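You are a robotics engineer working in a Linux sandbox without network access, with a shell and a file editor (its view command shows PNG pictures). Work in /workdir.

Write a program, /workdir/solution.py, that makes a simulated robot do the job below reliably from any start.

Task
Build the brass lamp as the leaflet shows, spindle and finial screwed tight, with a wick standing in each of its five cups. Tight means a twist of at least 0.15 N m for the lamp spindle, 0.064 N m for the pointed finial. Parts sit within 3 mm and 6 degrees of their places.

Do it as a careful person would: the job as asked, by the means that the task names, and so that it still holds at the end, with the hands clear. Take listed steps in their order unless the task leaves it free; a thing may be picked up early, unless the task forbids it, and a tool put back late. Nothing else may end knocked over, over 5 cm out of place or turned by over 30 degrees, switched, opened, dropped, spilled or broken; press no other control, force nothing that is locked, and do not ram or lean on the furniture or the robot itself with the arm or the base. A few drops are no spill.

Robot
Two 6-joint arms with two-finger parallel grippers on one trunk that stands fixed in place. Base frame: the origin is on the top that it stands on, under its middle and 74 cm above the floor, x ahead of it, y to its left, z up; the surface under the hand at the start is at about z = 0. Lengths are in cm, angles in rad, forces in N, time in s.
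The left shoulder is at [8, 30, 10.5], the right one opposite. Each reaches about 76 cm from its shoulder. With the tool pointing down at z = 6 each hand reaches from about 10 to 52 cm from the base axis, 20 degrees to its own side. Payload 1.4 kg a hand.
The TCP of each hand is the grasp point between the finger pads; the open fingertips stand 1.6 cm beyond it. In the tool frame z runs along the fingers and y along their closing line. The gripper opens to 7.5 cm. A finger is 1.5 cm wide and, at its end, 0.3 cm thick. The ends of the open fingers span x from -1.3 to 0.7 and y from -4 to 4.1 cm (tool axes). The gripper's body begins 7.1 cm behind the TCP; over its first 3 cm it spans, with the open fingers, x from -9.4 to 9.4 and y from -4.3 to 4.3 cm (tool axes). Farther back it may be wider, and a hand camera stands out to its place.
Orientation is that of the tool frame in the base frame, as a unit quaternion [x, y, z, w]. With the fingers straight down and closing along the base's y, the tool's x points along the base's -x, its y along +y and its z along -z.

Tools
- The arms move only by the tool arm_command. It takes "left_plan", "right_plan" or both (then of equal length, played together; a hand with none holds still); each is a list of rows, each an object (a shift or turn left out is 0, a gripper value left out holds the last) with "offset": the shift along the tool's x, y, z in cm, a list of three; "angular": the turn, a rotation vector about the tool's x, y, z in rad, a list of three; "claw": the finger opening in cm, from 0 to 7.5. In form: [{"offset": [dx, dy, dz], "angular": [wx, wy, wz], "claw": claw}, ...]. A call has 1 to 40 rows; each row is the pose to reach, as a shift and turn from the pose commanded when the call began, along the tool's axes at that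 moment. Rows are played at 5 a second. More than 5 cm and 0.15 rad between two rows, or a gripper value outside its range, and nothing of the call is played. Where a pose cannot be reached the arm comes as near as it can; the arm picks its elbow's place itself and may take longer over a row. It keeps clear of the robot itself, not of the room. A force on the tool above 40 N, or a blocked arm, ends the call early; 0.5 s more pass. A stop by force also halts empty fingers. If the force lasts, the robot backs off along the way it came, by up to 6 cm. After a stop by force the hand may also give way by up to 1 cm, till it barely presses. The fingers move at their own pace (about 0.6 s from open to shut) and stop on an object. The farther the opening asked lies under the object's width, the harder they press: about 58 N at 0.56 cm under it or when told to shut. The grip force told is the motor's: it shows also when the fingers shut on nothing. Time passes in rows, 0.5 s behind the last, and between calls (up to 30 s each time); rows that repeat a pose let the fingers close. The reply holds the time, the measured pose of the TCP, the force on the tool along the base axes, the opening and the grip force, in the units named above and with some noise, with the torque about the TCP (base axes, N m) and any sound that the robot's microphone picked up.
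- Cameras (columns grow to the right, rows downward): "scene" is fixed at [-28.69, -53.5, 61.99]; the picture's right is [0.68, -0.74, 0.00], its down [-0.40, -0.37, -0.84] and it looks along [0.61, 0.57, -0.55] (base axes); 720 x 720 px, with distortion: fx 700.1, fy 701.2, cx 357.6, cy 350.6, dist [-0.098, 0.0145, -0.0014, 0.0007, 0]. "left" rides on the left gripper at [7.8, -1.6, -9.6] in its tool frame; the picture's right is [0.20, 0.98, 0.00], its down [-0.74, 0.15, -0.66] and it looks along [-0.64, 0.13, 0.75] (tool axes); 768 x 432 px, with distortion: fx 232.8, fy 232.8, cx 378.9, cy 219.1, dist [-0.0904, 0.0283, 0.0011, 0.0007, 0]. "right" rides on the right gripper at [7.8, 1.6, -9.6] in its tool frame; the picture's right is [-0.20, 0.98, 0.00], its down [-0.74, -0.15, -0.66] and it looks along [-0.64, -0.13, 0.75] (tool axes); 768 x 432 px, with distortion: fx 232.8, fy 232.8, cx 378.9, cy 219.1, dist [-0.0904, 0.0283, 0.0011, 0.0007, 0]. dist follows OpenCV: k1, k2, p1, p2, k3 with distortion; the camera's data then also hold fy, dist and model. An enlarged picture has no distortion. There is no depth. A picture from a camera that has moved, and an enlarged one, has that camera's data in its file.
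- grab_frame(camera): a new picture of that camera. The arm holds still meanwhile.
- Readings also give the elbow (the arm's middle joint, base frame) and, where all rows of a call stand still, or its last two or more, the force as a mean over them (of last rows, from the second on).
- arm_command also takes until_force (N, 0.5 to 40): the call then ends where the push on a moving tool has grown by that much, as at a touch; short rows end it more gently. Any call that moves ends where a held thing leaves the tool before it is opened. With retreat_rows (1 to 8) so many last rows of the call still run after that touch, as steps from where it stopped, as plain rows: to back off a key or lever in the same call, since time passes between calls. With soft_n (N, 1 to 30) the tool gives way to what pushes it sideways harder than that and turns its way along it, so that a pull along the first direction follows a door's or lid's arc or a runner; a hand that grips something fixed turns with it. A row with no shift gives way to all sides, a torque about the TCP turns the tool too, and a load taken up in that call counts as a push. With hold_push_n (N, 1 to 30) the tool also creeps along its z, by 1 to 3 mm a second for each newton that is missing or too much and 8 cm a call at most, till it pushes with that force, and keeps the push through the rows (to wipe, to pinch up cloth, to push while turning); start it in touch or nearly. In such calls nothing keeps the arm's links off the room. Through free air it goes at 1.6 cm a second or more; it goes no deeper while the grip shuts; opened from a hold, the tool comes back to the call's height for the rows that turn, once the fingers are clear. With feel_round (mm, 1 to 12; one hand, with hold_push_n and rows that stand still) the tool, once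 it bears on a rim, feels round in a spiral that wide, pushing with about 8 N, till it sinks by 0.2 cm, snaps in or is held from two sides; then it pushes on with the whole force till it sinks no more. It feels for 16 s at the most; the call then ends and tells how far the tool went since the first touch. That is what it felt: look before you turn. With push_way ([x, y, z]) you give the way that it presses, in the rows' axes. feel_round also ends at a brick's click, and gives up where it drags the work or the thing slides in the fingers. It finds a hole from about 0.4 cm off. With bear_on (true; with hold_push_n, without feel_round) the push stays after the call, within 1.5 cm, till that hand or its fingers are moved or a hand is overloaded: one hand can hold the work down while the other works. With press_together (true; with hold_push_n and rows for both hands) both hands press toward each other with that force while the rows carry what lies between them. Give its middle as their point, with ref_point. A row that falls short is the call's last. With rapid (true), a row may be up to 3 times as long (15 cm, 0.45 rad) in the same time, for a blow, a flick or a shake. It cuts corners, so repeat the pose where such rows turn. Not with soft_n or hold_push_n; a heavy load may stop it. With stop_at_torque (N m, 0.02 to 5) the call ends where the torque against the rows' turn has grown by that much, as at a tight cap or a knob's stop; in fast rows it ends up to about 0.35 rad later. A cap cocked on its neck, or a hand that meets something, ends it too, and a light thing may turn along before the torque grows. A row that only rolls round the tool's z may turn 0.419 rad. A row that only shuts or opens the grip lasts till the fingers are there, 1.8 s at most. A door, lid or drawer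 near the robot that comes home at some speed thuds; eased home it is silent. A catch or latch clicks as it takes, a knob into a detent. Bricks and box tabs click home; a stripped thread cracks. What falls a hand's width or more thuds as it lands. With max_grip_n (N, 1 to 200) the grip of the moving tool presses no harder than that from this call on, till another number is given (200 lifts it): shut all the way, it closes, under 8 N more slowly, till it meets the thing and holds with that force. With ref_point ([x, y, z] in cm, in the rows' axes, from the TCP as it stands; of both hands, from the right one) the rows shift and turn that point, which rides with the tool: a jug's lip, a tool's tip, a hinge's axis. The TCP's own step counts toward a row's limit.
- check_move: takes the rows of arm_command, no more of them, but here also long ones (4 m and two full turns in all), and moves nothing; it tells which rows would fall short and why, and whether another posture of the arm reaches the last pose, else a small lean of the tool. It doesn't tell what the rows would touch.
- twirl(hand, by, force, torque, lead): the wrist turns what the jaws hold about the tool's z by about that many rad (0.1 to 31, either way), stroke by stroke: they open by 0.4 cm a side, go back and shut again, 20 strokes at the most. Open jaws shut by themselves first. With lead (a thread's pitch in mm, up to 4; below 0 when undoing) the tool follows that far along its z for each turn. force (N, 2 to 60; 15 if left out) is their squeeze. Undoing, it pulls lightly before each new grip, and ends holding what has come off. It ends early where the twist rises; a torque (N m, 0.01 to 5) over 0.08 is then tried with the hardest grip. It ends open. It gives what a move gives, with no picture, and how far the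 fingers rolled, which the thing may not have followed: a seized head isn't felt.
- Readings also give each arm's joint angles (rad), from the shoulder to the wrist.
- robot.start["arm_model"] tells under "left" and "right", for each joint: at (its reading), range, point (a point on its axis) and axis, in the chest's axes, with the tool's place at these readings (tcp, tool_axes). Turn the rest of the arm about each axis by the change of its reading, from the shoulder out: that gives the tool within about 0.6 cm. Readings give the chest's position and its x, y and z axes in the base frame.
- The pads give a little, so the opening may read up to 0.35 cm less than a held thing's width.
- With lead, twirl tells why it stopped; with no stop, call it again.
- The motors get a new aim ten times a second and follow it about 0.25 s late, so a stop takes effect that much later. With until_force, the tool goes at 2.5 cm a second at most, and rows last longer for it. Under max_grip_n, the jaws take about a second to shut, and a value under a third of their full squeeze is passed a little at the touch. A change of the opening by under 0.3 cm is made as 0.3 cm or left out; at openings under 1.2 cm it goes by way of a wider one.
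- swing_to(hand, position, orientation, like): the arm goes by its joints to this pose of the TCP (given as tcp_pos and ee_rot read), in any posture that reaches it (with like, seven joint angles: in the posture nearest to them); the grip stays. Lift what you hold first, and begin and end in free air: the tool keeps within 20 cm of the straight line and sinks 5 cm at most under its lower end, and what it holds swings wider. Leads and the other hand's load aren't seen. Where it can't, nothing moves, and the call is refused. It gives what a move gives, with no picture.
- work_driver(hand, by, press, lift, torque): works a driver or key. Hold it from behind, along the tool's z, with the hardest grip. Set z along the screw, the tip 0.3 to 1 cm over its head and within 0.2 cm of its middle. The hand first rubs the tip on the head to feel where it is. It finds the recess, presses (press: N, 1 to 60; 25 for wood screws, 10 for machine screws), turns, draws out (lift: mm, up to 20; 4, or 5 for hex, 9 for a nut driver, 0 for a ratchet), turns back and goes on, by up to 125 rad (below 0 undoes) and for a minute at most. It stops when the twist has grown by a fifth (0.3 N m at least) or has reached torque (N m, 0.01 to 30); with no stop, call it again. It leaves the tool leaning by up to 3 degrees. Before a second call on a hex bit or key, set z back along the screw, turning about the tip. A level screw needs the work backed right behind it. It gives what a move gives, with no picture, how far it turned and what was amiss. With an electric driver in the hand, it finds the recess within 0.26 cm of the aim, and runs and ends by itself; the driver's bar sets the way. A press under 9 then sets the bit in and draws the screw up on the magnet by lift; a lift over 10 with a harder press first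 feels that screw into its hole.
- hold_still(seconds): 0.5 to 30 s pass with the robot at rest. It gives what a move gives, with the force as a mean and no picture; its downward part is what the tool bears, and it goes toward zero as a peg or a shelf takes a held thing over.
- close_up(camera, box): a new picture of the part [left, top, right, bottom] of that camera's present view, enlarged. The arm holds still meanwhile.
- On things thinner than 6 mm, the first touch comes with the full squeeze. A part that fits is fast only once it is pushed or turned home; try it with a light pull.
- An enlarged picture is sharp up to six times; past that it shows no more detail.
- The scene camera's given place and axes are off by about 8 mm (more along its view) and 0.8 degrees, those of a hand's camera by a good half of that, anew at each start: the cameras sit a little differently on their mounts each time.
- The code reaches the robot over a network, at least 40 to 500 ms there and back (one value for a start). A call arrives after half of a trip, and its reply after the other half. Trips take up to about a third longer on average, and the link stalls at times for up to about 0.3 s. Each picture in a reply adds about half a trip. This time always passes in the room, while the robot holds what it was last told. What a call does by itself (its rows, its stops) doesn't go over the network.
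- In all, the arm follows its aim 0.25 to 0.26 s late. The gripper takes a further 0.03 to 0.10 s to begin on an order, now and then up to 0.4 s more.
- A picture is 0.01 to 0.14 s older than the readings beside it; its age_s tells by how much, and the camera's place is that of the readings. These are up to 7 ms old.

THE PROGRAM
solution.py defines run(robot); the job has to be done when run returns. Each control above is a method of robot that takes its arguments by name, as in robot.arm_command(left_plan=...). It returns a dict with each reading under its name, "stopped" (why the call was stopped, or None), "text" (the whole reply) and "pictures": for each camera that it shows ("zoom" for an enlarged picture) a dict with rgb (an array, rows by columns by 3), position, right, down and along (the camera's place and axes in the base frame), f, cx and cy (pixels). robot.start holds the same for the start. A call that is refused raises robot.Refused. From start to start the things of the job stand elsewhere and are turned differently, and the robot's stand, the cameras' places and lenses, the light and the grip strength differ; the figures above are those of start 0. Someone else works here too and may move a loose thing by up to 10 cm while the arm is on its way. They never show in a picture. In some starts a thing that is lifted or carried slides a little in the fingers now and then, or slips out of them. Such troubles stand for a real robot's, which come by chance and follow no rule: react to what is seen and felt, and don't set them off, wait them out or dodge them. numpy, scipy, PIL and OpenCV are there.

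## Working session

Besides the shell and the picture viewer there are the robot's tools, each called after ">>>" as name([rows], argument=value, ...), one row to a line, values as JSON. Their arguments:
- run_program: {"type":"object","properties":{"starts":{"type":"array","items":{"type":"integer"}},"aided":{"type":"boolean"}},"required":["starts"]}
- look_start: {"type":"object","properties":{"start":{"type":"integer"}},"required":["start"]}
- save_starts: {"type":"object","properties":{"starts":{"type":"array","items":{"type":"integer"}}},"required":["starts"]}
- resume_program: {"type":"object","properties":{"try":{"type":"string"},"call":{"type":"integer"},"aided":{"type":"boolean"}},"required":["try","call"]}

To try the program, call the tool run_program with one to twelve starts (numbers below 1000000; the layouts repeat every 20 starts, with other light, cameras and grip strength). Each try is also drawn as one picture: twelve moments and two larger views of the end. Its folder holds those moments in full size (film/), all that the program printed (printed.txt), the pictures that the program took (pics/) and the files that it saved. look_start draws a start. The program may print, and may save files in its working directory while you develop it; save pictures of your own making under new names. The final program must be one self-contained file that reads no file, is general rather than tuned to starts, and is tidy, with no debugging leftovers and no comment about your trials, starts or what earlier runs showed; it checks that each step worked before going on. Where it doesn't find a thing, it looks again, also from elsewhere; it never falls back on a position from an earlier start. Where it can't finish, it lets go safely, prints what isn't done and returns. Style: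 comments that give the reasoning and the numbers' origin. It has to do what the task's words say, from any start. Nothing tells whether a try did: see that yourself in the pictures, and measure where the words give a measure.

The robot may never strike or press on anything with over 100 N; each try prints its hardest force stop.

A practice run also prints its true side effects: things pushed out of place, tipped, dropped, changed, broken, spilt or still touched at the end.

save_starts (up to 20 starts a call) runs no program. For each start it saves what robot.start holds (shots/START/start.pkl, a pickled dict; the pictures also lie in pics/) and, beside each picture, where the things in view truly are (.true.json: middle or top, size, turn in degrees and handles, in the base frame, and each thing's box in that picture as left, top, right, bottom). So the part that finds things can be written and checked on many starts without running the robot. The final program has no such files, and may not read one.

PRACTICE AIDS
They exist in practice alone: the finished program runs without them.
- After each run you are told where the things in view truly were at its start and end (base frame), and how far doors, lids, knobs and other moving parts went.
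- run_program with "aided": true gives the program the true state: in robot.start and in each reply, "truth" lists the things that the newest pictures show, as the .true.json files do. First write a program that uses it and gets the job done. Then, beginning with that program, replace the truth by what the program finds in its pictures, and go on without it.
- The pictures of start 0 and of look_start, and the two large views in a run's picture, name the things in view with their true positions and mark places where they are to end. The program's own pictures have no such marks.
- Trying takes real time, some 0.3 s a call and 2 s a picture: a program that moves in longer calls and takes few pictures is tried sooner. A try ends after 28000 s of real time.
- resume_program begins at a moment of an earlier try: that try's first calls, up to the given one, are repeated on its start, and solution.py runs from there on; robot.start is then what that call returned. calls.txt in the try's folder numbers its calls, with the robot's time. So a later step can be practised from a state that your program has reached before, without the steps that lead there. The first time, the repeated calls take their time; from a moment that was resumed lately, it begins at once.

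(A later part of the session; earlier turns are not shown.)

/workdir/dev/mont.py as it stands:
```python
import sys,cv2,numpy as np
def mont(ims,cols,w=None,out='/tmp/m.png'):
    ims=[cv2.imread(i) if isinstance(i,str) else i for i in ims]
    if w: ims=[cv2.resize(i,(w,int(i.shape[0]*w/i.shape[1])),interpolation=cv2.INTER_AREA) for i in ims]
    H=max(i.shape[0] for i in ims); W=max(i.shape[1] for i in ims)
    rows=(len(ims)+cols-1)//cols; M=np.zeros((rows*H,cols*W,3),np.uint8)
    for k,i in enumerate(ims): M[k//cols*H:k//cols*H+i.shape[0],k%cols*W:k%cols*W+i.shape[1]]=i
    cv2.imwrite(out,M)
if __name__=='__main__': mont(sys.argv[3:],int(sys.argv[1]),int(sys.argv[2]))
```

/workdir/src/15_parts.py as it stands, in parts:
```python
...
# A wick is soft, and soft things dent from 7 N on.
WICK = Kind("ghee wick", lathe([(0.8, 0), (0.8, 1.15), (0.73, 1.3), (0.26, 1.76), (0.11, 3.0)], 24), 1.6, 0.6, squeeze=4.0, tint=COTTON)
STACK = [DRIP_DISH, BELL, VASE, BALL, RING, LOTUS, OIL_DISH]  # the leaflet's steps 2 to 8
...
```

```bash
cd /workdir; for n in 21 25 27; do echo == $n; sed -n '/grasp ghee/,$p' runs/017_start$n/notes.txt | grep -e grasp -e ' hold ' -e TROUBLE -e ' place ' -e seated | sed 's/  */ /g;s/ghee wick//' | cut -c1-130 | head -26; done
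```

```text
== 21
808 1832s grasp  [-71.16 34. ]
810 1832s place  [-0.14 -0.11 -0.09 -0. ] [0.82] [134]
812 1836s place  [ 0.02 0.02 -0.02 0.1 ] [0.81] [136]
817 1847s hold  [ 0.17 0.03 -0.01 -0.01 -0.11 0.01 -0. ] [0.99] [90] 1.50
820 1854s hold  [ 0.02 -0. -0.03 -0. -0.01 0. 0. ] [0.75] [90] 1.50
837 1879s seated  (array([37.1 , 6.09, 16.24]), array([0.13, 0.01, 0.11]), 0.6076287070255512)
844 1895s grasp  [ 8.01 34. ]
846 1895s place  [ 0.14 0. -0.01 0.04] [0.87] [134]
848 1900s place  [-0.08 0.02 0.06 0.01] [0.88] [136]
853 1910s hold  [ 0.05 -0.04 0.02 0.01 -0.11 -0. -0.01] [1.] [87] 1.50
853 1910s TROUBLE the  cannot be brought to its place as it is held
878 1965s grasp  [-7.32 34. ]
880 1965s place  [0.13 0.01 0. 0.04] [0.86] [134]
882 1970s place  [-0.05 -0. 0.05 -0. ] [0.9] [135]
889 1984s hold  [-0.03 -0.04 -0.04 0. -0.11 -0. 0.01] [1.] [87] 1.53
889 1984s TROUBLE the  cannot be brought to its place as it is held
914 2035s grasp  [-24.44 34. ]
916 2035s place  [ 0.11 0. 0.01 -0.01] [0.87] [134]
918 2040s place  [-0.04 -0.05 0.03 -0.02] [0.88] [135]
924 2052s hold  [ 0.1 -0.03 -0.07 0. -0.11 -0. -0. ] [1.] [87] 1.50
924 2052s TROUBLE the  cannot be brought to its place as it is held
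949 2102s grasp  [15.19 34. ]
951 2102s place  [ 0.13 -0.05 -0.05 0.02] [0.56] [135]
953 2106s place  [-0.05 -0.04 0.06 0.04] [0.56] [135]
959 2118s hold  [ 0.19 -0.02 -0.03 0.02 -0.09 -0.01 0. ] [0.95] [92] 1.53
959 2118s TROUBLE the  cannot be brought to its place as it is held
== 25
1319 2962s grasp  [23.31 26. ]
1321 2962s place  [ 0.16 0.02 -0.05 0.02] [0.9] [133]
1323 2966s place  [ 0.07 -0.01 0. -0.07] [0.81] [135]
1328 2976s hold  [ 0.22 -0.02 -0.09 0. -0.08 -0. -0.01] [0.95] [92] 1.51
1331 2981s hold  [ 0.02 -0. -0.04 0. 0. -0. 0.01] [0.86] [93] 1.51
1339 2987s hold  [0. 0. 0. 0. 0. 0. 0.] [0.] [0] 1.51
1339 2987s TROUBLE the  does not lie in the fingers as it should
1364 3037s grasp  [17.49 26. ]
1366 3037s place  [ 0.17 0.06 -0.06 -0.05] [0.77] [133]
1368 3041s place  [ 0.03 0.04 0.04 -0.01] [0.77] [135]
1375 3053s hold  [-0.07 -0.01 -0.05 0. -0.09 -0. 0. ] [0.99] [87] 1.51
1378 3059s hold  [ 0.02 0. -0.03 0. -0. -0. -0. ] [0.89] [81] 1.51
1388 3069s hold  [-0.05 0.03 0.01 -0. -0.01 0. -0. ] [1.] [3] 1.51
1388 3069s TROUBLE the  does not lie in the fingers as it should
1413 3118s grasp  [14.76 26. ]
1415 3118s place  [ 0.09 0.08 -0.1 -0. ] [0.73] [135]
1417 3122s place  [ 0.07 -0.04 0.02 -0.06] [0.71] [135]
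1422 3130s hold  [ 0.07 -0.02 -0.06 -0. -0.06 0. -0.02] [0.97] [88] 1.51
1425 3135s hold  [-0.02 -0. 0.02 0. 0. -0. 0.02] [0.88] [72] 1.51
1429 3138s hold  [-0.04 0. -0.04 0. 0. -0. -0. ] [0.6] [5] 1.51
1429 3138s TROUBLE the  does not lie in the fingers as it should
1454 3186s grasp  [14.61 26. ]
1456 3186s place  [ 0.07 0.11 -0.06 0.16] [0.92] [132]
1458 3190s place  [ 0.06 0. -0.02 0.04] [0.93] [135]
1464 3201s hold  [ 0.18 -0.02 -0.01 0. -0.03 -0. 0.01] [0.95] [96] 1.51
1464 3201s TROUBLE the  cannot be brought to its place as it is held
== 27
984 1816s grasp  [30.04 26. ]
986 1816s place  [ 0.18 0.1 -0.1 -0.03] [0.94] [132]
988 1819s place  [ 0.05 -0.05 0.04 -0.02] [0.84] [135]
995 1830s hold  [ 0.01 -0.02 -0.09 0. -0.07 -0. 0. ] [0.99] [85] 1.51
998 1834s hold  [-0.09 -0.02 0.12 0. 0.02 -0. -0.01] [1.] [66] 1.53
1002 1836s hold  [-0.01 0. -0. 0. 0. -0. -0. ] [0.62] [8] 1.53
1002 1836s TROUBLE the  does not lie in the fingers as it should
1027 1876s grasp  [20.62 26. ]
1029 1876s place  [ 0.16 0.1 -0.1 0.01] [0.95] [132]
1031 1879s place  [-0.03 -0.06 0.04 0.02] [0.89] [136]
1036 1887s hold  [ 0.1 -0.02 0.05 0.01 -0.06 -0.01 0.01] [0.96] [89] 1.53
1039 1892s hold  [ 0. 0. -0.01 -0. 0. -0. 0.01] [0.97] [75] 1.53
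1055 1909s seated  (array([29.02, 2.61, 16.32]), array([0.02, 0.05, 0.1 ]), 0.8285804609760491)
1059 1916s grasp  [-3.86 34. ]
1061 1916s place  [ 0.15 0.02 -0.07 -0.01] [0.86] [133]
1063 1919s place  [-0.01 -0.1 0.01 0.02] [0.88] [136]
1071 1931s hold  [-0.15 -0.02 -0.08 0. -0.11 -0.01 0.04] [0.98] [87] 1.51
1074 1938s hold  [ 0.03 0.01 -0.04 0. -0.02 -0. 0. ] [0.95] [85] 1.51
1097 1962s seated  (array([23.12, 4.58, 16.39]), array([0.04, 0.06, 0.15]), 0.3485815567290956)
1101 1971s grasp  [-19.75 34. ]
1103 1971s place  [ 0.12 -0.02 -0.06 -0. ] [0.84] [134]
1105 1974s place  [ 0.06 -0.01 0.02 -0.01] [0.83] [136]
1113 1986s hold  [ 0.07 -0.02 0.01 0.01 -0.11 -0.01 0.01] [0.97] [93] 1.51
1116 1990s hold  [ 0.02 -0. -0.02 0. -0.03 -0. -0.01] [0.88] [93] 1.51
1133 2008s seated  (array([28.91, -3.57, 16.27]), array([-0.11, 0.03, 0.06]), 1.1052633315764346)
1137 2014s grasp  [ 0.27 34. ]
```

```bash
cd /workdir; sed -n '/^1331 /,/^1340 /p' runs/017_start25/notes.txt | cut -c1-200; ls runs/017_start25/fit_133*; python3 dev/mont.py 1 1100 runs/017_start25/fit_1331.jpg runs/017_start25/fit_1334.jpg runs/017_start25/fit_1338.jpg
```

```text
1331 2981s hold ghee wick [ 0.02 -0.   -0.04  0.    0.   -0.    0.01] [0.86] [93] 1.51
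1334 2983s creep [0.02 0.01 0.01]
1334 2983s lamp ghee wick [ 0.03 -0.    0.06  0.    0.06 -0.    0.01  0.02 -0.06 -0.03  0.06 -0.23  0.13  0.1 ] [0.93 0.97 0.71 0.88] [  9  80  60 121]
1338 2987s creep [0.02 0.02 0.02]
1338 2987s lamp ghee wick [ 0.07  0.    0.11 -0.   -0.    0.   -0.   -0.03  0.08 -0.06  0.   -0.25  0.19  0.06] [0.   1.   0.6  0.88] [  0  77  62 115]
1339 2987s hold ghee wick [0. 0. 0. 0. 0. 0. 0.] [0.] [0] 1.51
1339 2987s TROUBLE the ghee wick does not lie in the fingers as it should
1343 2996s DOWN ghee wick [ 32.87 -29.97   2.91] 26.00 1.64
1347 3004s search [ 32.87 -29.97] ['ghee wick']
1360 3023s round ghee wick 0.85
1360 3023s round ghee wick 0.81
1360 3023s round ghee wick 0.89
1360 3023s round ghee wick 0.82
1360 3023s spots [([24.9, -10.3], 1.2), ([27.6, -10.6], 1.2), ([29.5, -9.8], 1.1), ([30.9, -8.3], 0.6), ([9.9, -10.5], 4.1), ([10.1, -20.1], 2.9), ([7.3, -36.7], 2.8), ([12.4, -61.6], 2.8), ([17.2, -6
1360 3023s FOUND ghee wick [ 32.73 -29.97   1.95] 1.92
1364 3037s grasp ghee wick [17.49 26.  ]
1365 3037s near ghee wick 48 1.00
1365 3037s near ghee wick 49 1.00
1365 3037s near ghee wick 50 0.98
1365 3037s near ghee wick 51 1.00
1365 3037s near ghee wick 50 0.95
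1366 3037s place ghee wick [ 0.17  0.06 -0.06 -0.05] [0.77] [133]
1368 3041s place ghee wick [ 0.03  0.04  0.04 -0.01] [0.77] [135]
1375 3053s hold ghee wick [-0.07 -0.01 -0.05  0.   -0.09 -0.    0.  ] [0.99] [87] 1.51
1378 3059s hold ghee wick [ 0.02  0.   -0.03  0.   -0.   -0.   -0.  ] [0.89] [81] 1.51
1381 3062s creep [ 0.03 -0.01  0.01]
1381 3062s lamp ghee wick [ 0.01 -0.01  0.03  0.    0.05 -0.    0.01 -0.    0.03 -0.07  0.   -0.23  0.15  0.06] [0.9  0.98 0.8  0.89] [ 29  84  52 121]
1387 3069s creep [ 0.01  0.   -0.  ]
1387 3069s lamp ghee wick [ 0.01  0.    0.02 -0.    0.01  0.   -0.   -0.01 -0.   -0.05  0.   -0.24  0.13  0.08] [0.   0.99 0.83 0.85] [  0  81  52 114]
1388 3069s hold ghee wick [-0.05  0.03  0.01 -0.   -0.01  0.   -0.  ] [1.] [3] 1.51
1388 3069s TROUBLE the ghee wick does not lie in the fingers as it should
1392 3077s DOWN ghee wick [ 31.83 -23.1    2.81] 22.00 1.99
1396 3086s search [ 31.83 -23.1 ] ['ghee wick']
1409 3106s round ghee wick 0.92
1409 3106s round ghee wick 0.81
1409 3106s round ghee wick 0.88
1409 3106s spots [([26.9, 4.4], 4.0), ([31.1, 1.4], 1.6), ([26.6, -10.4], 1.2), ([27.0, 10.0], 1.2), ([29.6, -9.6], 0.9), ([31.7, 4.2], 0.9), ([23.2, -8.8], 0.8), ([31.6, -7.6], 0.8), ([10.1, -14.6], 
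1409 3106s FOUND ghee wick [ 31.97 -23.18   1.96] 1.38
1413 3118s grasp ghee wick [14.76 26.  ]
1414 3118s near ghee wick 19 0.95
1414 3118s near ghee wick 11 1.00
1414 3118s near ghee wick 0 0.00
1414 3118s near ghee wick 51 1.00
1414 3118s near ghee wick 52 1.00
1415 3118s place ghee wick [ 0.09  0.08 -0.1  -0.  ] [0.73] [135]
1417 3122s place ghee wick [ 0.07 -0.04  0.02 -0.06] [0.71] [135]
1422 3130s hold ghee wick [ 0.07 -0.02 -0.06 -0.   -0.06  0.   -0.02] [0.97] [88] 1.51
1425 3135s hold ghee wick [-0.02 -0.    0.02  0.    0.   -0.    0.02] [0.88] [72] 1.51
1428 3138s creep [ 0.01 -0.01  0.  ]
1428 3138s lamp ghee wick [ 0.04 -0.    0.    0.    0.05 -0.   -0.01  0.08 -0.1  -0.08 -0.   -0.15  0.05  0.05] [0.   0.98 0.83 0.88] [  0  81  55 121]
1429 3138s hold ghee wick [-0.04  0.   -0.04  0.    0.   -0.   -0.  ] [0.6] [5] 1.51
1429 3138s TROUBLE the ghee wick does not lie in the fingers as it should
1433 3146s DOWN ghee wick [ 31.85 -23.09   2.79] 22.00 0.53
1437 3155s search [ 31.85 -23.09] ['ghee wick']
1450 3173s round ghee wick 0.72
1450 3173s round ghee wick 0.84
1450 3173s round ghee wick 0.82
1450 3173s spots [([25.9, 2.7], 2.2), ([32.0, 0.5], 1.6), ([23.8, -9.4], 0.9), ([25.5, -10.2], 0.9), ([28.6, -10.0], 0.9), ([32.8, 3.4], 0.8), ([22.0, -7.2], 0.6), ([23.1, 0.7], 0.6), ([30.5, -9.1], 0
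1450 3173s FOUND ghee wick [ 31.89 -23.21   1.98] 3.60
1454 3186s grasp ghee wick [14.61 26.  ]
1455 3186s near ghee wick 22 0.95
1455 3186s near ghee wick 11 1.00
1455 3186s near ghee wick 0 0.00
1455 3186s near ghee wick 51 1.00
1455 3186s near ghee wick 51 1.00
1456 3186s place ghee wick [ 0.07  0.11 -0.06  0.16] [0.92] [132]
1458 3190s place ghee wick [ 0.06  0.   -0.02  0.04] [0.93] [135]
1464 3201s hold ghee wick [ 0.18 -0.02 -0.01  0.   -0.03 -0.    0.01] [0.95] [96] 1.51
1464 3201s TROUBLE the ghee wick cannot be brought to its place as it is held
1468 3207s DOWN ghee wick [ 32.06 -23.04   2.96] 22.00 1.90
1472 3216s search [ 32.06 -23.04] ['ghee wick']
1486 3238s round ghee wick 0.85
1486 3238s round ghee wick 0.86
1486 3238s round ghee wick 0.80
1486 3238s spots [([31.9, 2.8], 2.0), ([27.0, -10.4], 1.2), ([29.3, -10.0], 1.1), ([22.4, -8.0], 0.8), ([30.9, -8.3], 0.6), ([31.7, -7.1], 0.6), ([9.9, -15.4], 3.4), ([14.0, -38.6], 2.4), ([8.3, -10.9
1486 3238s FOUND ghee wick [ 31.69 -23.16   1.92] 1.49
1490 3252s grasp ghee wick [14.96 26.  ]
1491 3252s near ghee wick 27 0.99
1491 3252s near ghee wick 20 1.00
1491 3252s near ghee wick 2 0.50
1491 3252s near ghee wick 51 1.00
1491 3252s near ghee wick 52 1.00
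1492 3252s place ghee wick [ 0.11  0.11 -0.07  0.  ] [0.7] [135]
1494 3256s place ghee wick [ 0.06 -0.09  0.01  0.04] [0.69] [135]
1499 3266s hold ghee wick [ 0.07 -0.01 -0.06  0.01 -0.07 -0.   -0.01] [0.97] [88] 1.51
1502 3270s hold ghee wick [ 0.02  0.   -0.03  0.   -0.   -0.    0.03] [0.93] [80] 1.51
1505 3273s creep [-0.    0.03  0.05]
1505 3273s lamp ghee wick [ 0.01 -0.01  0.05  0.    0.06 -0.    0.02 -0.04  0.03 -0.01  0.   -0.26  0.16  0.11] [0.75 0.97 0.83 0.88] [  8  92  55 121]
1506 3273s hold ghee wick [-0.04 -0.   -0.05 -0.    0.    0.    0.  ] [0.6] [4] 1.51
1506 3273s TROUBLE the ghee wick does not lie in the fingers as it should
1510 3281s DOWN ghee wick [ 31.89 -23.09   2.8 ] 22.00 1.18
1514 3290s search [ 31.89 -23.09] ['ghee wick']
1527 3309s round ghee wick 0.85
1527 3309s round ghee wick 0.96
1527 3309s spots [([43.8, 6.9], 3.8), ([47.0, 2.1], 1.4), ([26.2, -10.4], 1.2), ([26.4, 1.7], 1.1), ([45.6, 12.1], 1.1), ([22.8, 2.0], 0.8), ([22.8, 4.0], 0.8), ([28.8, -10.0], 0.8), ([22.4, -8.0], 0.
1527 3309s FOUND ghee wick [ 31.88 -23.17   1.95] 2.23
1531 3320s grasp ghee wick [14.86 26.  ]
1532 3320s near ghee wick 22 1.00
1532 3320s near ghee wick 13 1.00
1532 3320s near ghee wick 0 0.00
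1532 3320s near ghee wick 51 1.00
1532 3320s near ghee wick 52 1.00
1533 3320s place ghee wick [ 0.11  0.07 -0.1  -0.09] [0.6] [134]
1535 3324s place ghee wick [ 0.03 -0.06  0.01 -0.02] [0.61] [135]
1541 3335s hold ghee wick [-0.01 -0.01 -0.06  0.   -0.05 -0.    0.03] [0.97] [88] 1.51
1544 3340s hold ghee wick [ 0.   -0.01 -0.01  0.    0.   -0.    0.01] [0.91] [75] 1.51
1547 3342s creep [-0.02  0.01  0.01]
1547 3342s lamp ghee wick [ 0.03 -0.    0.02  0.    0.06 -0.    0.01 -0.   -0.03 -0.07 -0.   -0.24  0.13  0.07] [0.85 1.   0.83 0.89] [ 24  82  55 121]
1553 3350s creep [ 0.    0.   -0.01]
1553 3350s lamp ghee wick [ 0.01  0.    0.07 -0.    0.01  0.    0.01  0.09 -0.03 -0.09 -0.   -0.13  0.09  0.04] [0.   0.99 0.74 0.83] [  0  83  56 115]
1554 3350s hold ghee wick [-0.04  0.03  0.02 -0.   -0.02  0.    0.  ] [1.] [5] 1.51
1554 3350s TROUBLE the ghee wick does not lie in the fingers as it should
1558 3358s DOWN ghee wick [ 31.78 -23.11   2.83] 26.00 1.65
1562 3367s search [ 31.78 -23.11] ['ghee wick']
1575 3384s round ghee wick 1.00
1575 3384s round ghee wick 0.71
1575 3384s round ghee wick 0.73
1575 3384s spots [([26.2, 3.0], 2.0), ([33.0, -0.8], 1.7), ([27.6, 5.8], 1.4), ([34.7, 1.6], 1.4), ([22.5, -8.5], 1.1), ([28.7, -10.0], 0.9), ([21.6, -6.2], 0.8), ([35.2, 3.7], 0.6), ([4.4, -22.2], 2.
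1575 3384s FOUND ghee wick [ 31.9  -23.16   1.86] 0.69
1579 3401s grasp ghee wick [14.75 26.  ]
1580 3401s near ghee wick 21 0.99
1580 3401s near ghee wick 13 1.00
1580 3401s near ghee wick 0 0.00
1580 3401s near ghee wick 51 1.00
1580 3401s near ghee wick 51 1.00
1581 3401s place ghee wick [ 0.15  0.15 -0.03  0.01] [0.88] [134]
1583 3405s place ghee wick [-0.02 -0.1   0.06 -0.02] [0.85] [134]
1588 3413s hold ghee wick [ 0.04 -0.01 -0.02  0.   -0.07 -0.   -0.  ] [0.99] [87] 1.51
1591 3419s hold ghee wick [-0.03 -0.01  0.02  0.    0.01 -0.    0.02] [0.91] [72] 1.51
1594 3422s creep [0.02 0.02 0.03]
1594 3422s lamp ghee wick [ 0.05 -0.    0.    0.    0.05 -0.    0.03  0.03 -0.   -0.02 -0.   -0.2   0.12  0.11] [0.98 0.99 0.84 0.88] [ 14  79  54 121]
1600 3428s creep [0.03 0.02 0.02]
1600 3428s lamp ghee wick [ 0.02  0.    0.06 -0.    0.01 -0.    0.02  0.01  0.01 -0.04  0.   -0.19  0.13  0.09] [0.   0.99 0.71 0.86] [  4  82  55 115]
1601 3428s hold ghee wick [-0.06  0.04  0.02 -0.   -0.01  0.   -0.  ] [1.] [4] 1.51
1601 3428s TROUBLE the ghee wick does not lie in the fingers as it should
1605 3437s DOWN ghee wick [ 31.72 -23.12   2.84] 26.00 1.80
1609 3446s search [ 31.72 -23.12] ['ghee wick']
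1622 3463s round ghee wick 0.90
1622 3463s round ghee wick 0.90
1622 3463s round ghee wick 0.86
1622 3463s spots [([27.7, 4.0], 3.6), ([26.8, 11.6], 1.7), ([27.3, 15.0], 1.6), ([27.0, -10.4], 1.2), ([31.1, 0.2], 1.2), ([29.5, -9.9], 1.1), ([27.4, 17.4], 0.9), ([22.8, -8.4], 0.8), ([31.2, -8.4], 
1622 3463s FOUND ghee wick [ 31.89 -23.14   1.96] 1.69
1626 3474s grasp ghee wick [14.91 26.  ]
1627 3474s near ghee wick 20 1.00
1627 3474s near ghee wick 12 1.00
1627 3474s near ghee wick 0 0.00
1627 3474s near ghee wick 51 1.00
1627 3474s near ghee wick 52 1.00
1628 3474s place ghee wick [ 0.17  0.07 -0.09 -0.06] [0.69] [134]
1630 3478s place ghee wick [ 0.07 -0.02 -0.   -0.02] [0.69] [135]
1635 3488s hold ghee wick [ 0.07 -0.02 -0.07  0.   -0.05 -0.   -0.  ] [0.96] [87] 1.51
1638 3492s hold ghee wick [ 0.02 -0.   -0.03  0.   -0.01 -0.   -0.01] [0.81] [78] 1.51
1641 3495s creep [ 0.02 -0.02 -0.  ]
1641 3495s lamp ghee wick [ 0.01 -0.    0.05  0.    0.06 -0.    0.02  0.03 -0.06 -0.02 -0.   -0.17  0.05  0.11] [0.   0.99 0.81 0.86] [  0  86  55 121]
1642 3495s hold ghee wick [-0.01  0.01  0.    0.    0.01 -0.    0.  ] [0.93] [5] 1.51
1642 3495s TROUBLE the ghee wick does not lie in the fingers as it should
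runs/017_start25/fit_1331.jpg
runs/017_start25/fit_1334.jpg
runs/017_start25/fit_1338.jpg
runs/017_start25/fit_1339.jpg
```

View /tmp/m.png

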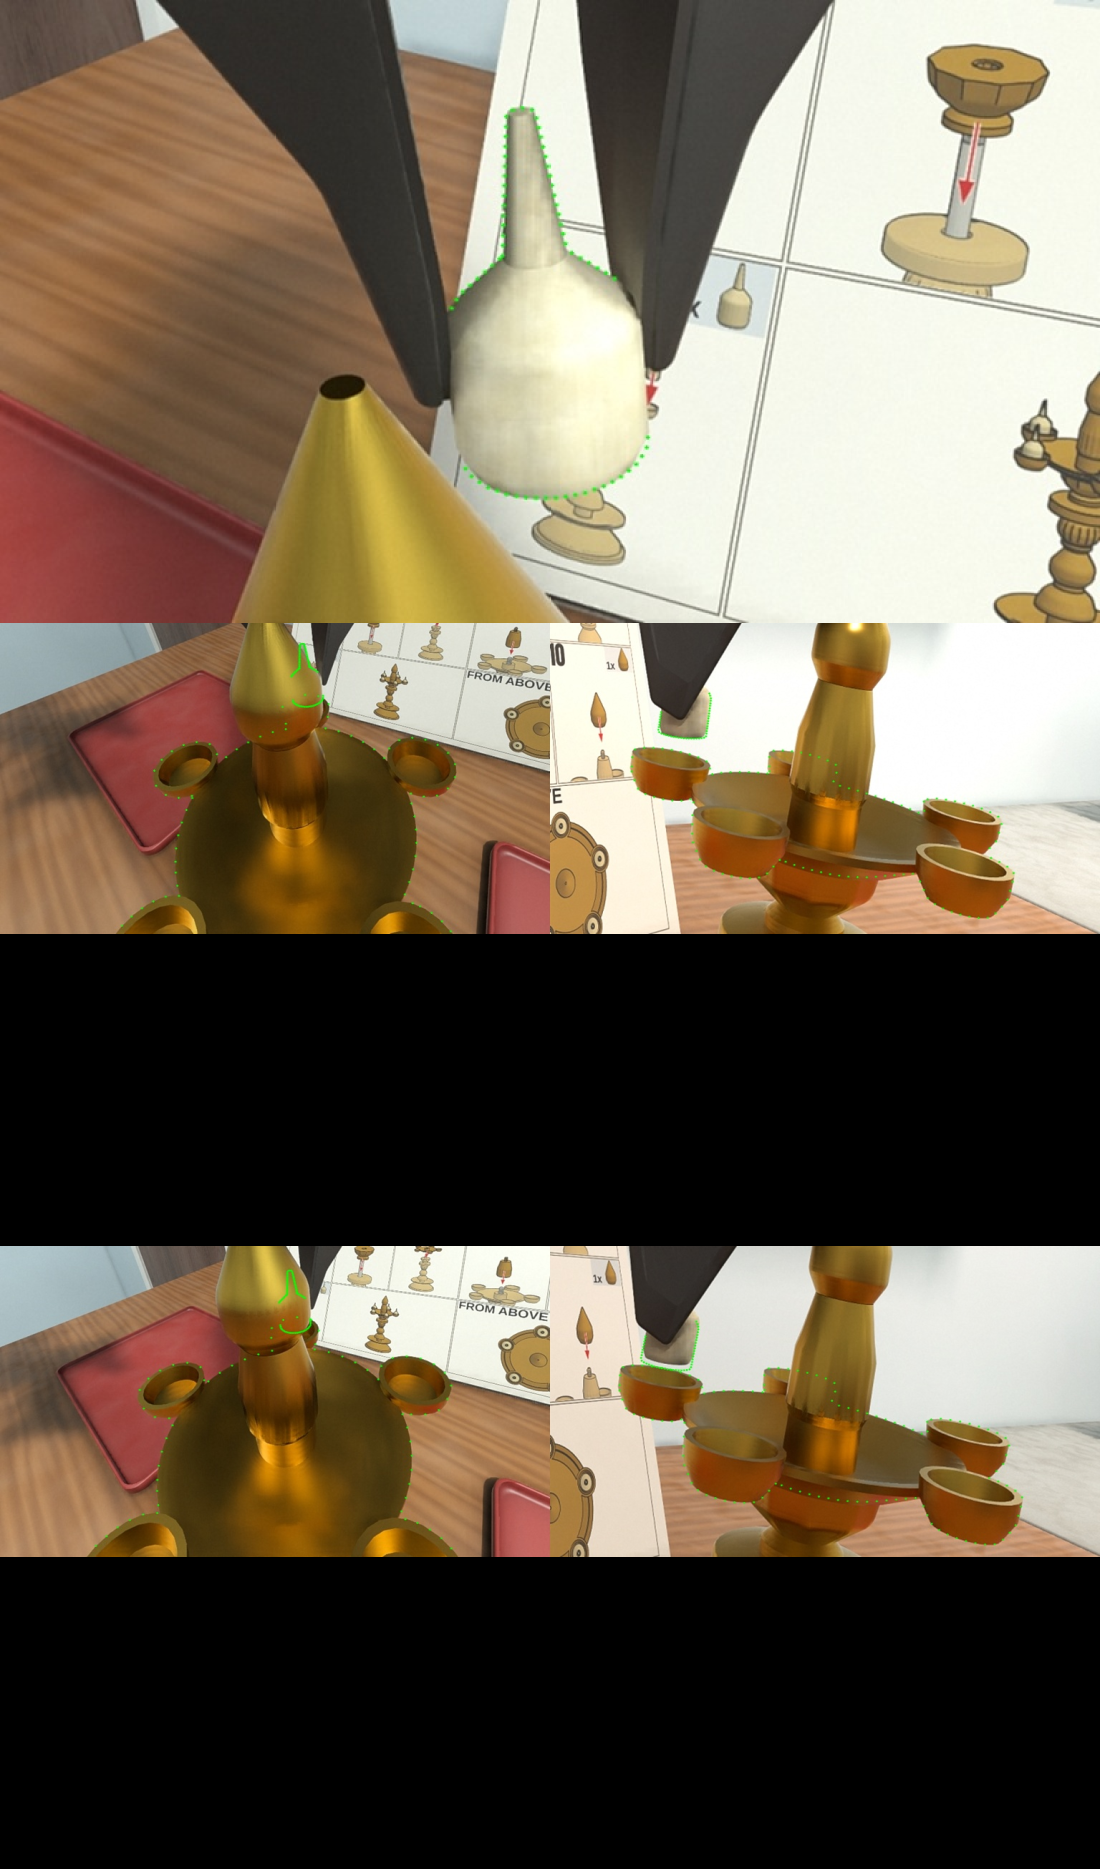

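```bash
cd /workdir; wc -l src/*.py dev/*.py; cat src/00_head.py src/20_arm.py
```

```text
    11 src/00_head.py
   311 src/10_vision.py
   116 src/15_parts.py
   134 src/20_arm.py
   147 src/25_room.py
   171 src/30_motion.py
    84 src/40_bench.py
   329 src/50_survey.py
   243 src/60_work.py
   121 src/65_lamp.py
   322 src/70_job.py
    35 dev/aid.py
    60 dev/ba.py
    18 dev/cases.py
    17 dev/e1.py
    17 dev/e10.py
    41 dev/e2.py
    26 dev/e20.py
    23 dev/e3.py
    49 dev/e4.py
    38 dev/e5.py
    23 dev/e6.py
    17 dev/e7.py
    30 dev/e8.py
    10 dev/e9.py
    17 dev/ent.py
     3 dev/env.py
     1 dev/err3.py
    25 dev/fake.py
    44 dev/fitk.py
    26 dev/fr.py
    15 dev/fr2.py
    26 dev/jt.py
    37 dev/kin0.py
     8 dev/lg.py
    64 dev/lib0.py
    19 dev/load.py
    50 dev/logger.py
     9 dev/mont.py
    38 dev/off.py
    35 dev/rec.py
    37 dev/replay.py
    26 dev/sfm.py
     9 dev/sub.py
    52 dev/t1.py
    31 dev/t10.py
    52 dev/t11.py
    16 dev/t12.py
    18 dev/t13.py
     4 dev/t14.py
    32 dev/t2.py
    39 dev/t3.py
    22 dev/t4.py
    33 dev/t5.py
    47 dev/t6.py
     6 dev/t7.py
    30 dev/t8.py
    36 dev/t9.py
     6 dev/tr.py
  3306 total
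import copy
import functools
import itertools

import cv2
import numpy as np
from scipy.optimize import linear_sum_assignment
from scipy.spatial import ConvexHull
from scipy.spatial.distance import cdist
from scipy.spatial.transform import Rotation

# --------------------------------------------------------------------------- the arms
JOINTS = [0, 1, 3, 4, 5, 6]  # the third of the seven listed joints has no range
DOWN = np.diag([-1.0, 1.0, -1.0])  # the tool pointing down, fingers closing along the base's y


def tool_axes(heading, tilt):
    """The tool leaning out of the vertical by tilt toward heading, its closing line level."""
    return rot([0, 0, heading]) @ rot([0, -tilt, 0]) @ DOWN


def heading_of(T):
    return float(np.arctan2(-T[0, 1], T[1, 1]))


def tilt_of(T):
    return float(np.arctan2(-T[2, 0], -T[2, 2]))


def wrap(angle):
    return (angle + np.pi) % (2 * np.pi) - np.pi


def nearest_rotation(matrix):
    u, _, vt = np.linalg.svd(np.asarray(matrix, float))
    return u @ vt


def camera_frame(picture):
    return frame(picture["position"], nearest_rotation(np.c_[picture["right"], picture["down"], picture["along"]]))


class Arm:
    """One arm's kinematics. 'Told' poses are those of the readings and commands. The true pose
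    differs by fixed errors of the joints, of the base and of the camera's mount (self.errors, found
    from pictures at the start), and by a little sag of each joint under the arm's weight."""

    # Expected size of the errors: joint offsets (the waist's is part of the base's), the camera's
    # shift and turn on its mount, the base's shift and turn, and the share by which the sag differs.
    SPREAD = np.r_[1e-4, [0.04] * 5, [0.35] * 3, [0.007] * 3, [1.0] * 3, [0.02] * 3, 0.5]
    WEIGHTS = np.array([1.4, 1.0, 0.45, 0.4, 0.6]) * 0.098  # links, in N m per cm of lever
    SAG = np.radians([0.0, 0.045, 0.1, 0.3, 1.2, 0.3])  # per N m; fitted to camera poses

    def __init__(self, side, start):
        model = start["arm_model"][side]
        chest = np.array(start["chest position"], float)
        self.side = side
        self.sign = 1.0 if side == "left" else -1.0
        self.at = np.array(model["at"])[JOINTS]
        self.range = np.array(model["range"])[JOINTS]
        self.range[4] += (0.15, -0.15)  # at the ends of this joint's range the wrist is singular
        self.points = np.array(model["point"])[JOINTS] + chest
        axes = np.array(model["axis"])[JOINTS]
        self.axes = axes / np.linalg.norm(axes, axis=1)[:, None]
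        self.home = frame(np.array(model["tcp"]) + chest, nearest_rotation(np.array(model["tool_axes"]).T))
        self.told_mount = inverse(self.home) @ camera_frame(start["pictures"][side])
        self.errors = np.zeros(len(self.SPREAD))
        self.base = np.r_[self.points[0, :2], 0.0]
        self.take(start)
        self.aim = self.home.copy()  # the told pose last commanded
        self.meant = self.at.copy()  # the joint angles that this command was to give
        self.bias = np.zeros(6)  # how far commands lead the joints, to make up for a load

    def take(self, reply):
        side = self.side
        self.told = frame(reply[side + "_tcp_pos"], Rotation.from_quat(reply[side + "_ee_rot"]).as_matrix())
        coarse = np.array(reply[side + "_joint angles"])[JOINTS]  # the pose is told more finely than these
        fine = self.solve(self.told, coarse)
        self.q = coarse if fine is None else fine
        self.gap = reply[side + "_finger_gap"]
        self.force = np.array(reply.get(side + "_mean force", reply[side + "_force"]))
        self.torque = np.array(reply[side + "_wrist_torque"])

    def chain(self, q):
        """The tool's pose, and each joint's axis and a point on it."""
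        R, t, axes, points = np.eye(3), np.zeros(3), [], []
        for axis, point, angle in zip(self.axes, self.points, q - self.at):
            axes.append(R @ axis)
            points.append(R @ point + t)
            step = rot(axis * angle)
            t, R = t + R @ (point - step @ point), R @ step
        return frame(t, R) @ self.home, np.array(axes), np.array(points)

    def solve(self, T, q=None):
        """Joint angles of a told pose, with no regard to their ranges; None if out of reach."""
        if q is None:
            out = T[:3, 3] - 15 * T[:3, 2] - self.base
            q = np.array([np.arctan2(out[1], max(out[0], 3.0)) * self.axes[0, 2], 0.0, 1.7, 0.9, np.pi / 2, 0.0])
        for _ in range(40):
            now, axes, points = self.chain(q)
            error = np.r_[T[:3, 3] - now[:3, 3], 20 * cv2.Rodrigues(T[:3, :3] @ now[:3, :3].T)[0].ravel()]
            if norm(error) < 2e-3:
                return q
            J = np.c_[np.cross(axes, now[:3, 3] - points), 20 * axes].T
            step = np.linalg.solve(J.T @ J + 0.05 * np.eye(6), J.T @ error)
            q = q + step * min(1.0, 0.5 / np.abs(step).max())
        return None

    def sag(self, q):
        T, axes, p = self.chain(q)
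        middles = np.array([(p[1] + p[2]) / 2, (p[2] + p[3]) / 2, p[4], p[5], apply(T, [-4, 0, -10])])
        moments = [self.WEIGHTS[j - 1:] @ (middles[j - 1:] - p[j]) for j in range(1, 6)]
        return self.SAG * np.r_[0, np.sum(axes[1:] * np.cross(moments, -UP), 1)]

    def footing(self, errors):
        return shifted(turned(np.eye(4), errors[15:18], self.base), errors[12:15])

    def true_pose(self, q, errors=None, sag=None):
        errors = self.errors if errors is None else errors
        sag = self.sag(q) if sag is None else sag
        return self.footing(errors) @ self.chain(q + errors[:6] + sag * (1 + errors[18]))[0]

    def joints_for(self, T, near=None):
        """The told joint angles that put the tool truly at T; None if out of reach."""
        q = self.solve(inverse(self.footing(self.errors)) @ T, near)
        return None if q is None else q - self.errors[:6] - self.sag(q) * (1 + self.errors[18])

    def spare(self, q):
        """The least distance of joint angles to the ends of their ranges. The elbow is straight at 0.3,
        and near there its turning hardly moves the hand, so that distance counts for little."""
        return -1.0 if q is None else min((q - self.range[:, 0]).min(), (self.range[:, 1] - q).min(), (q[2] - 0.3) / 8)

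    def mount(self, errors=None):
        return self.told_mount @ nudge((self.errors if errors is None else errors)[6:12])

    @property
    def pose(self):
        return self.true_pose(self.q)

    @property
    def goal(self):
        return self.true_pose(self.meant)

    def bearing(self, point):
        return float(np.arctan2(point[1] - self.base[1], point[0] - self.base[0]))
```

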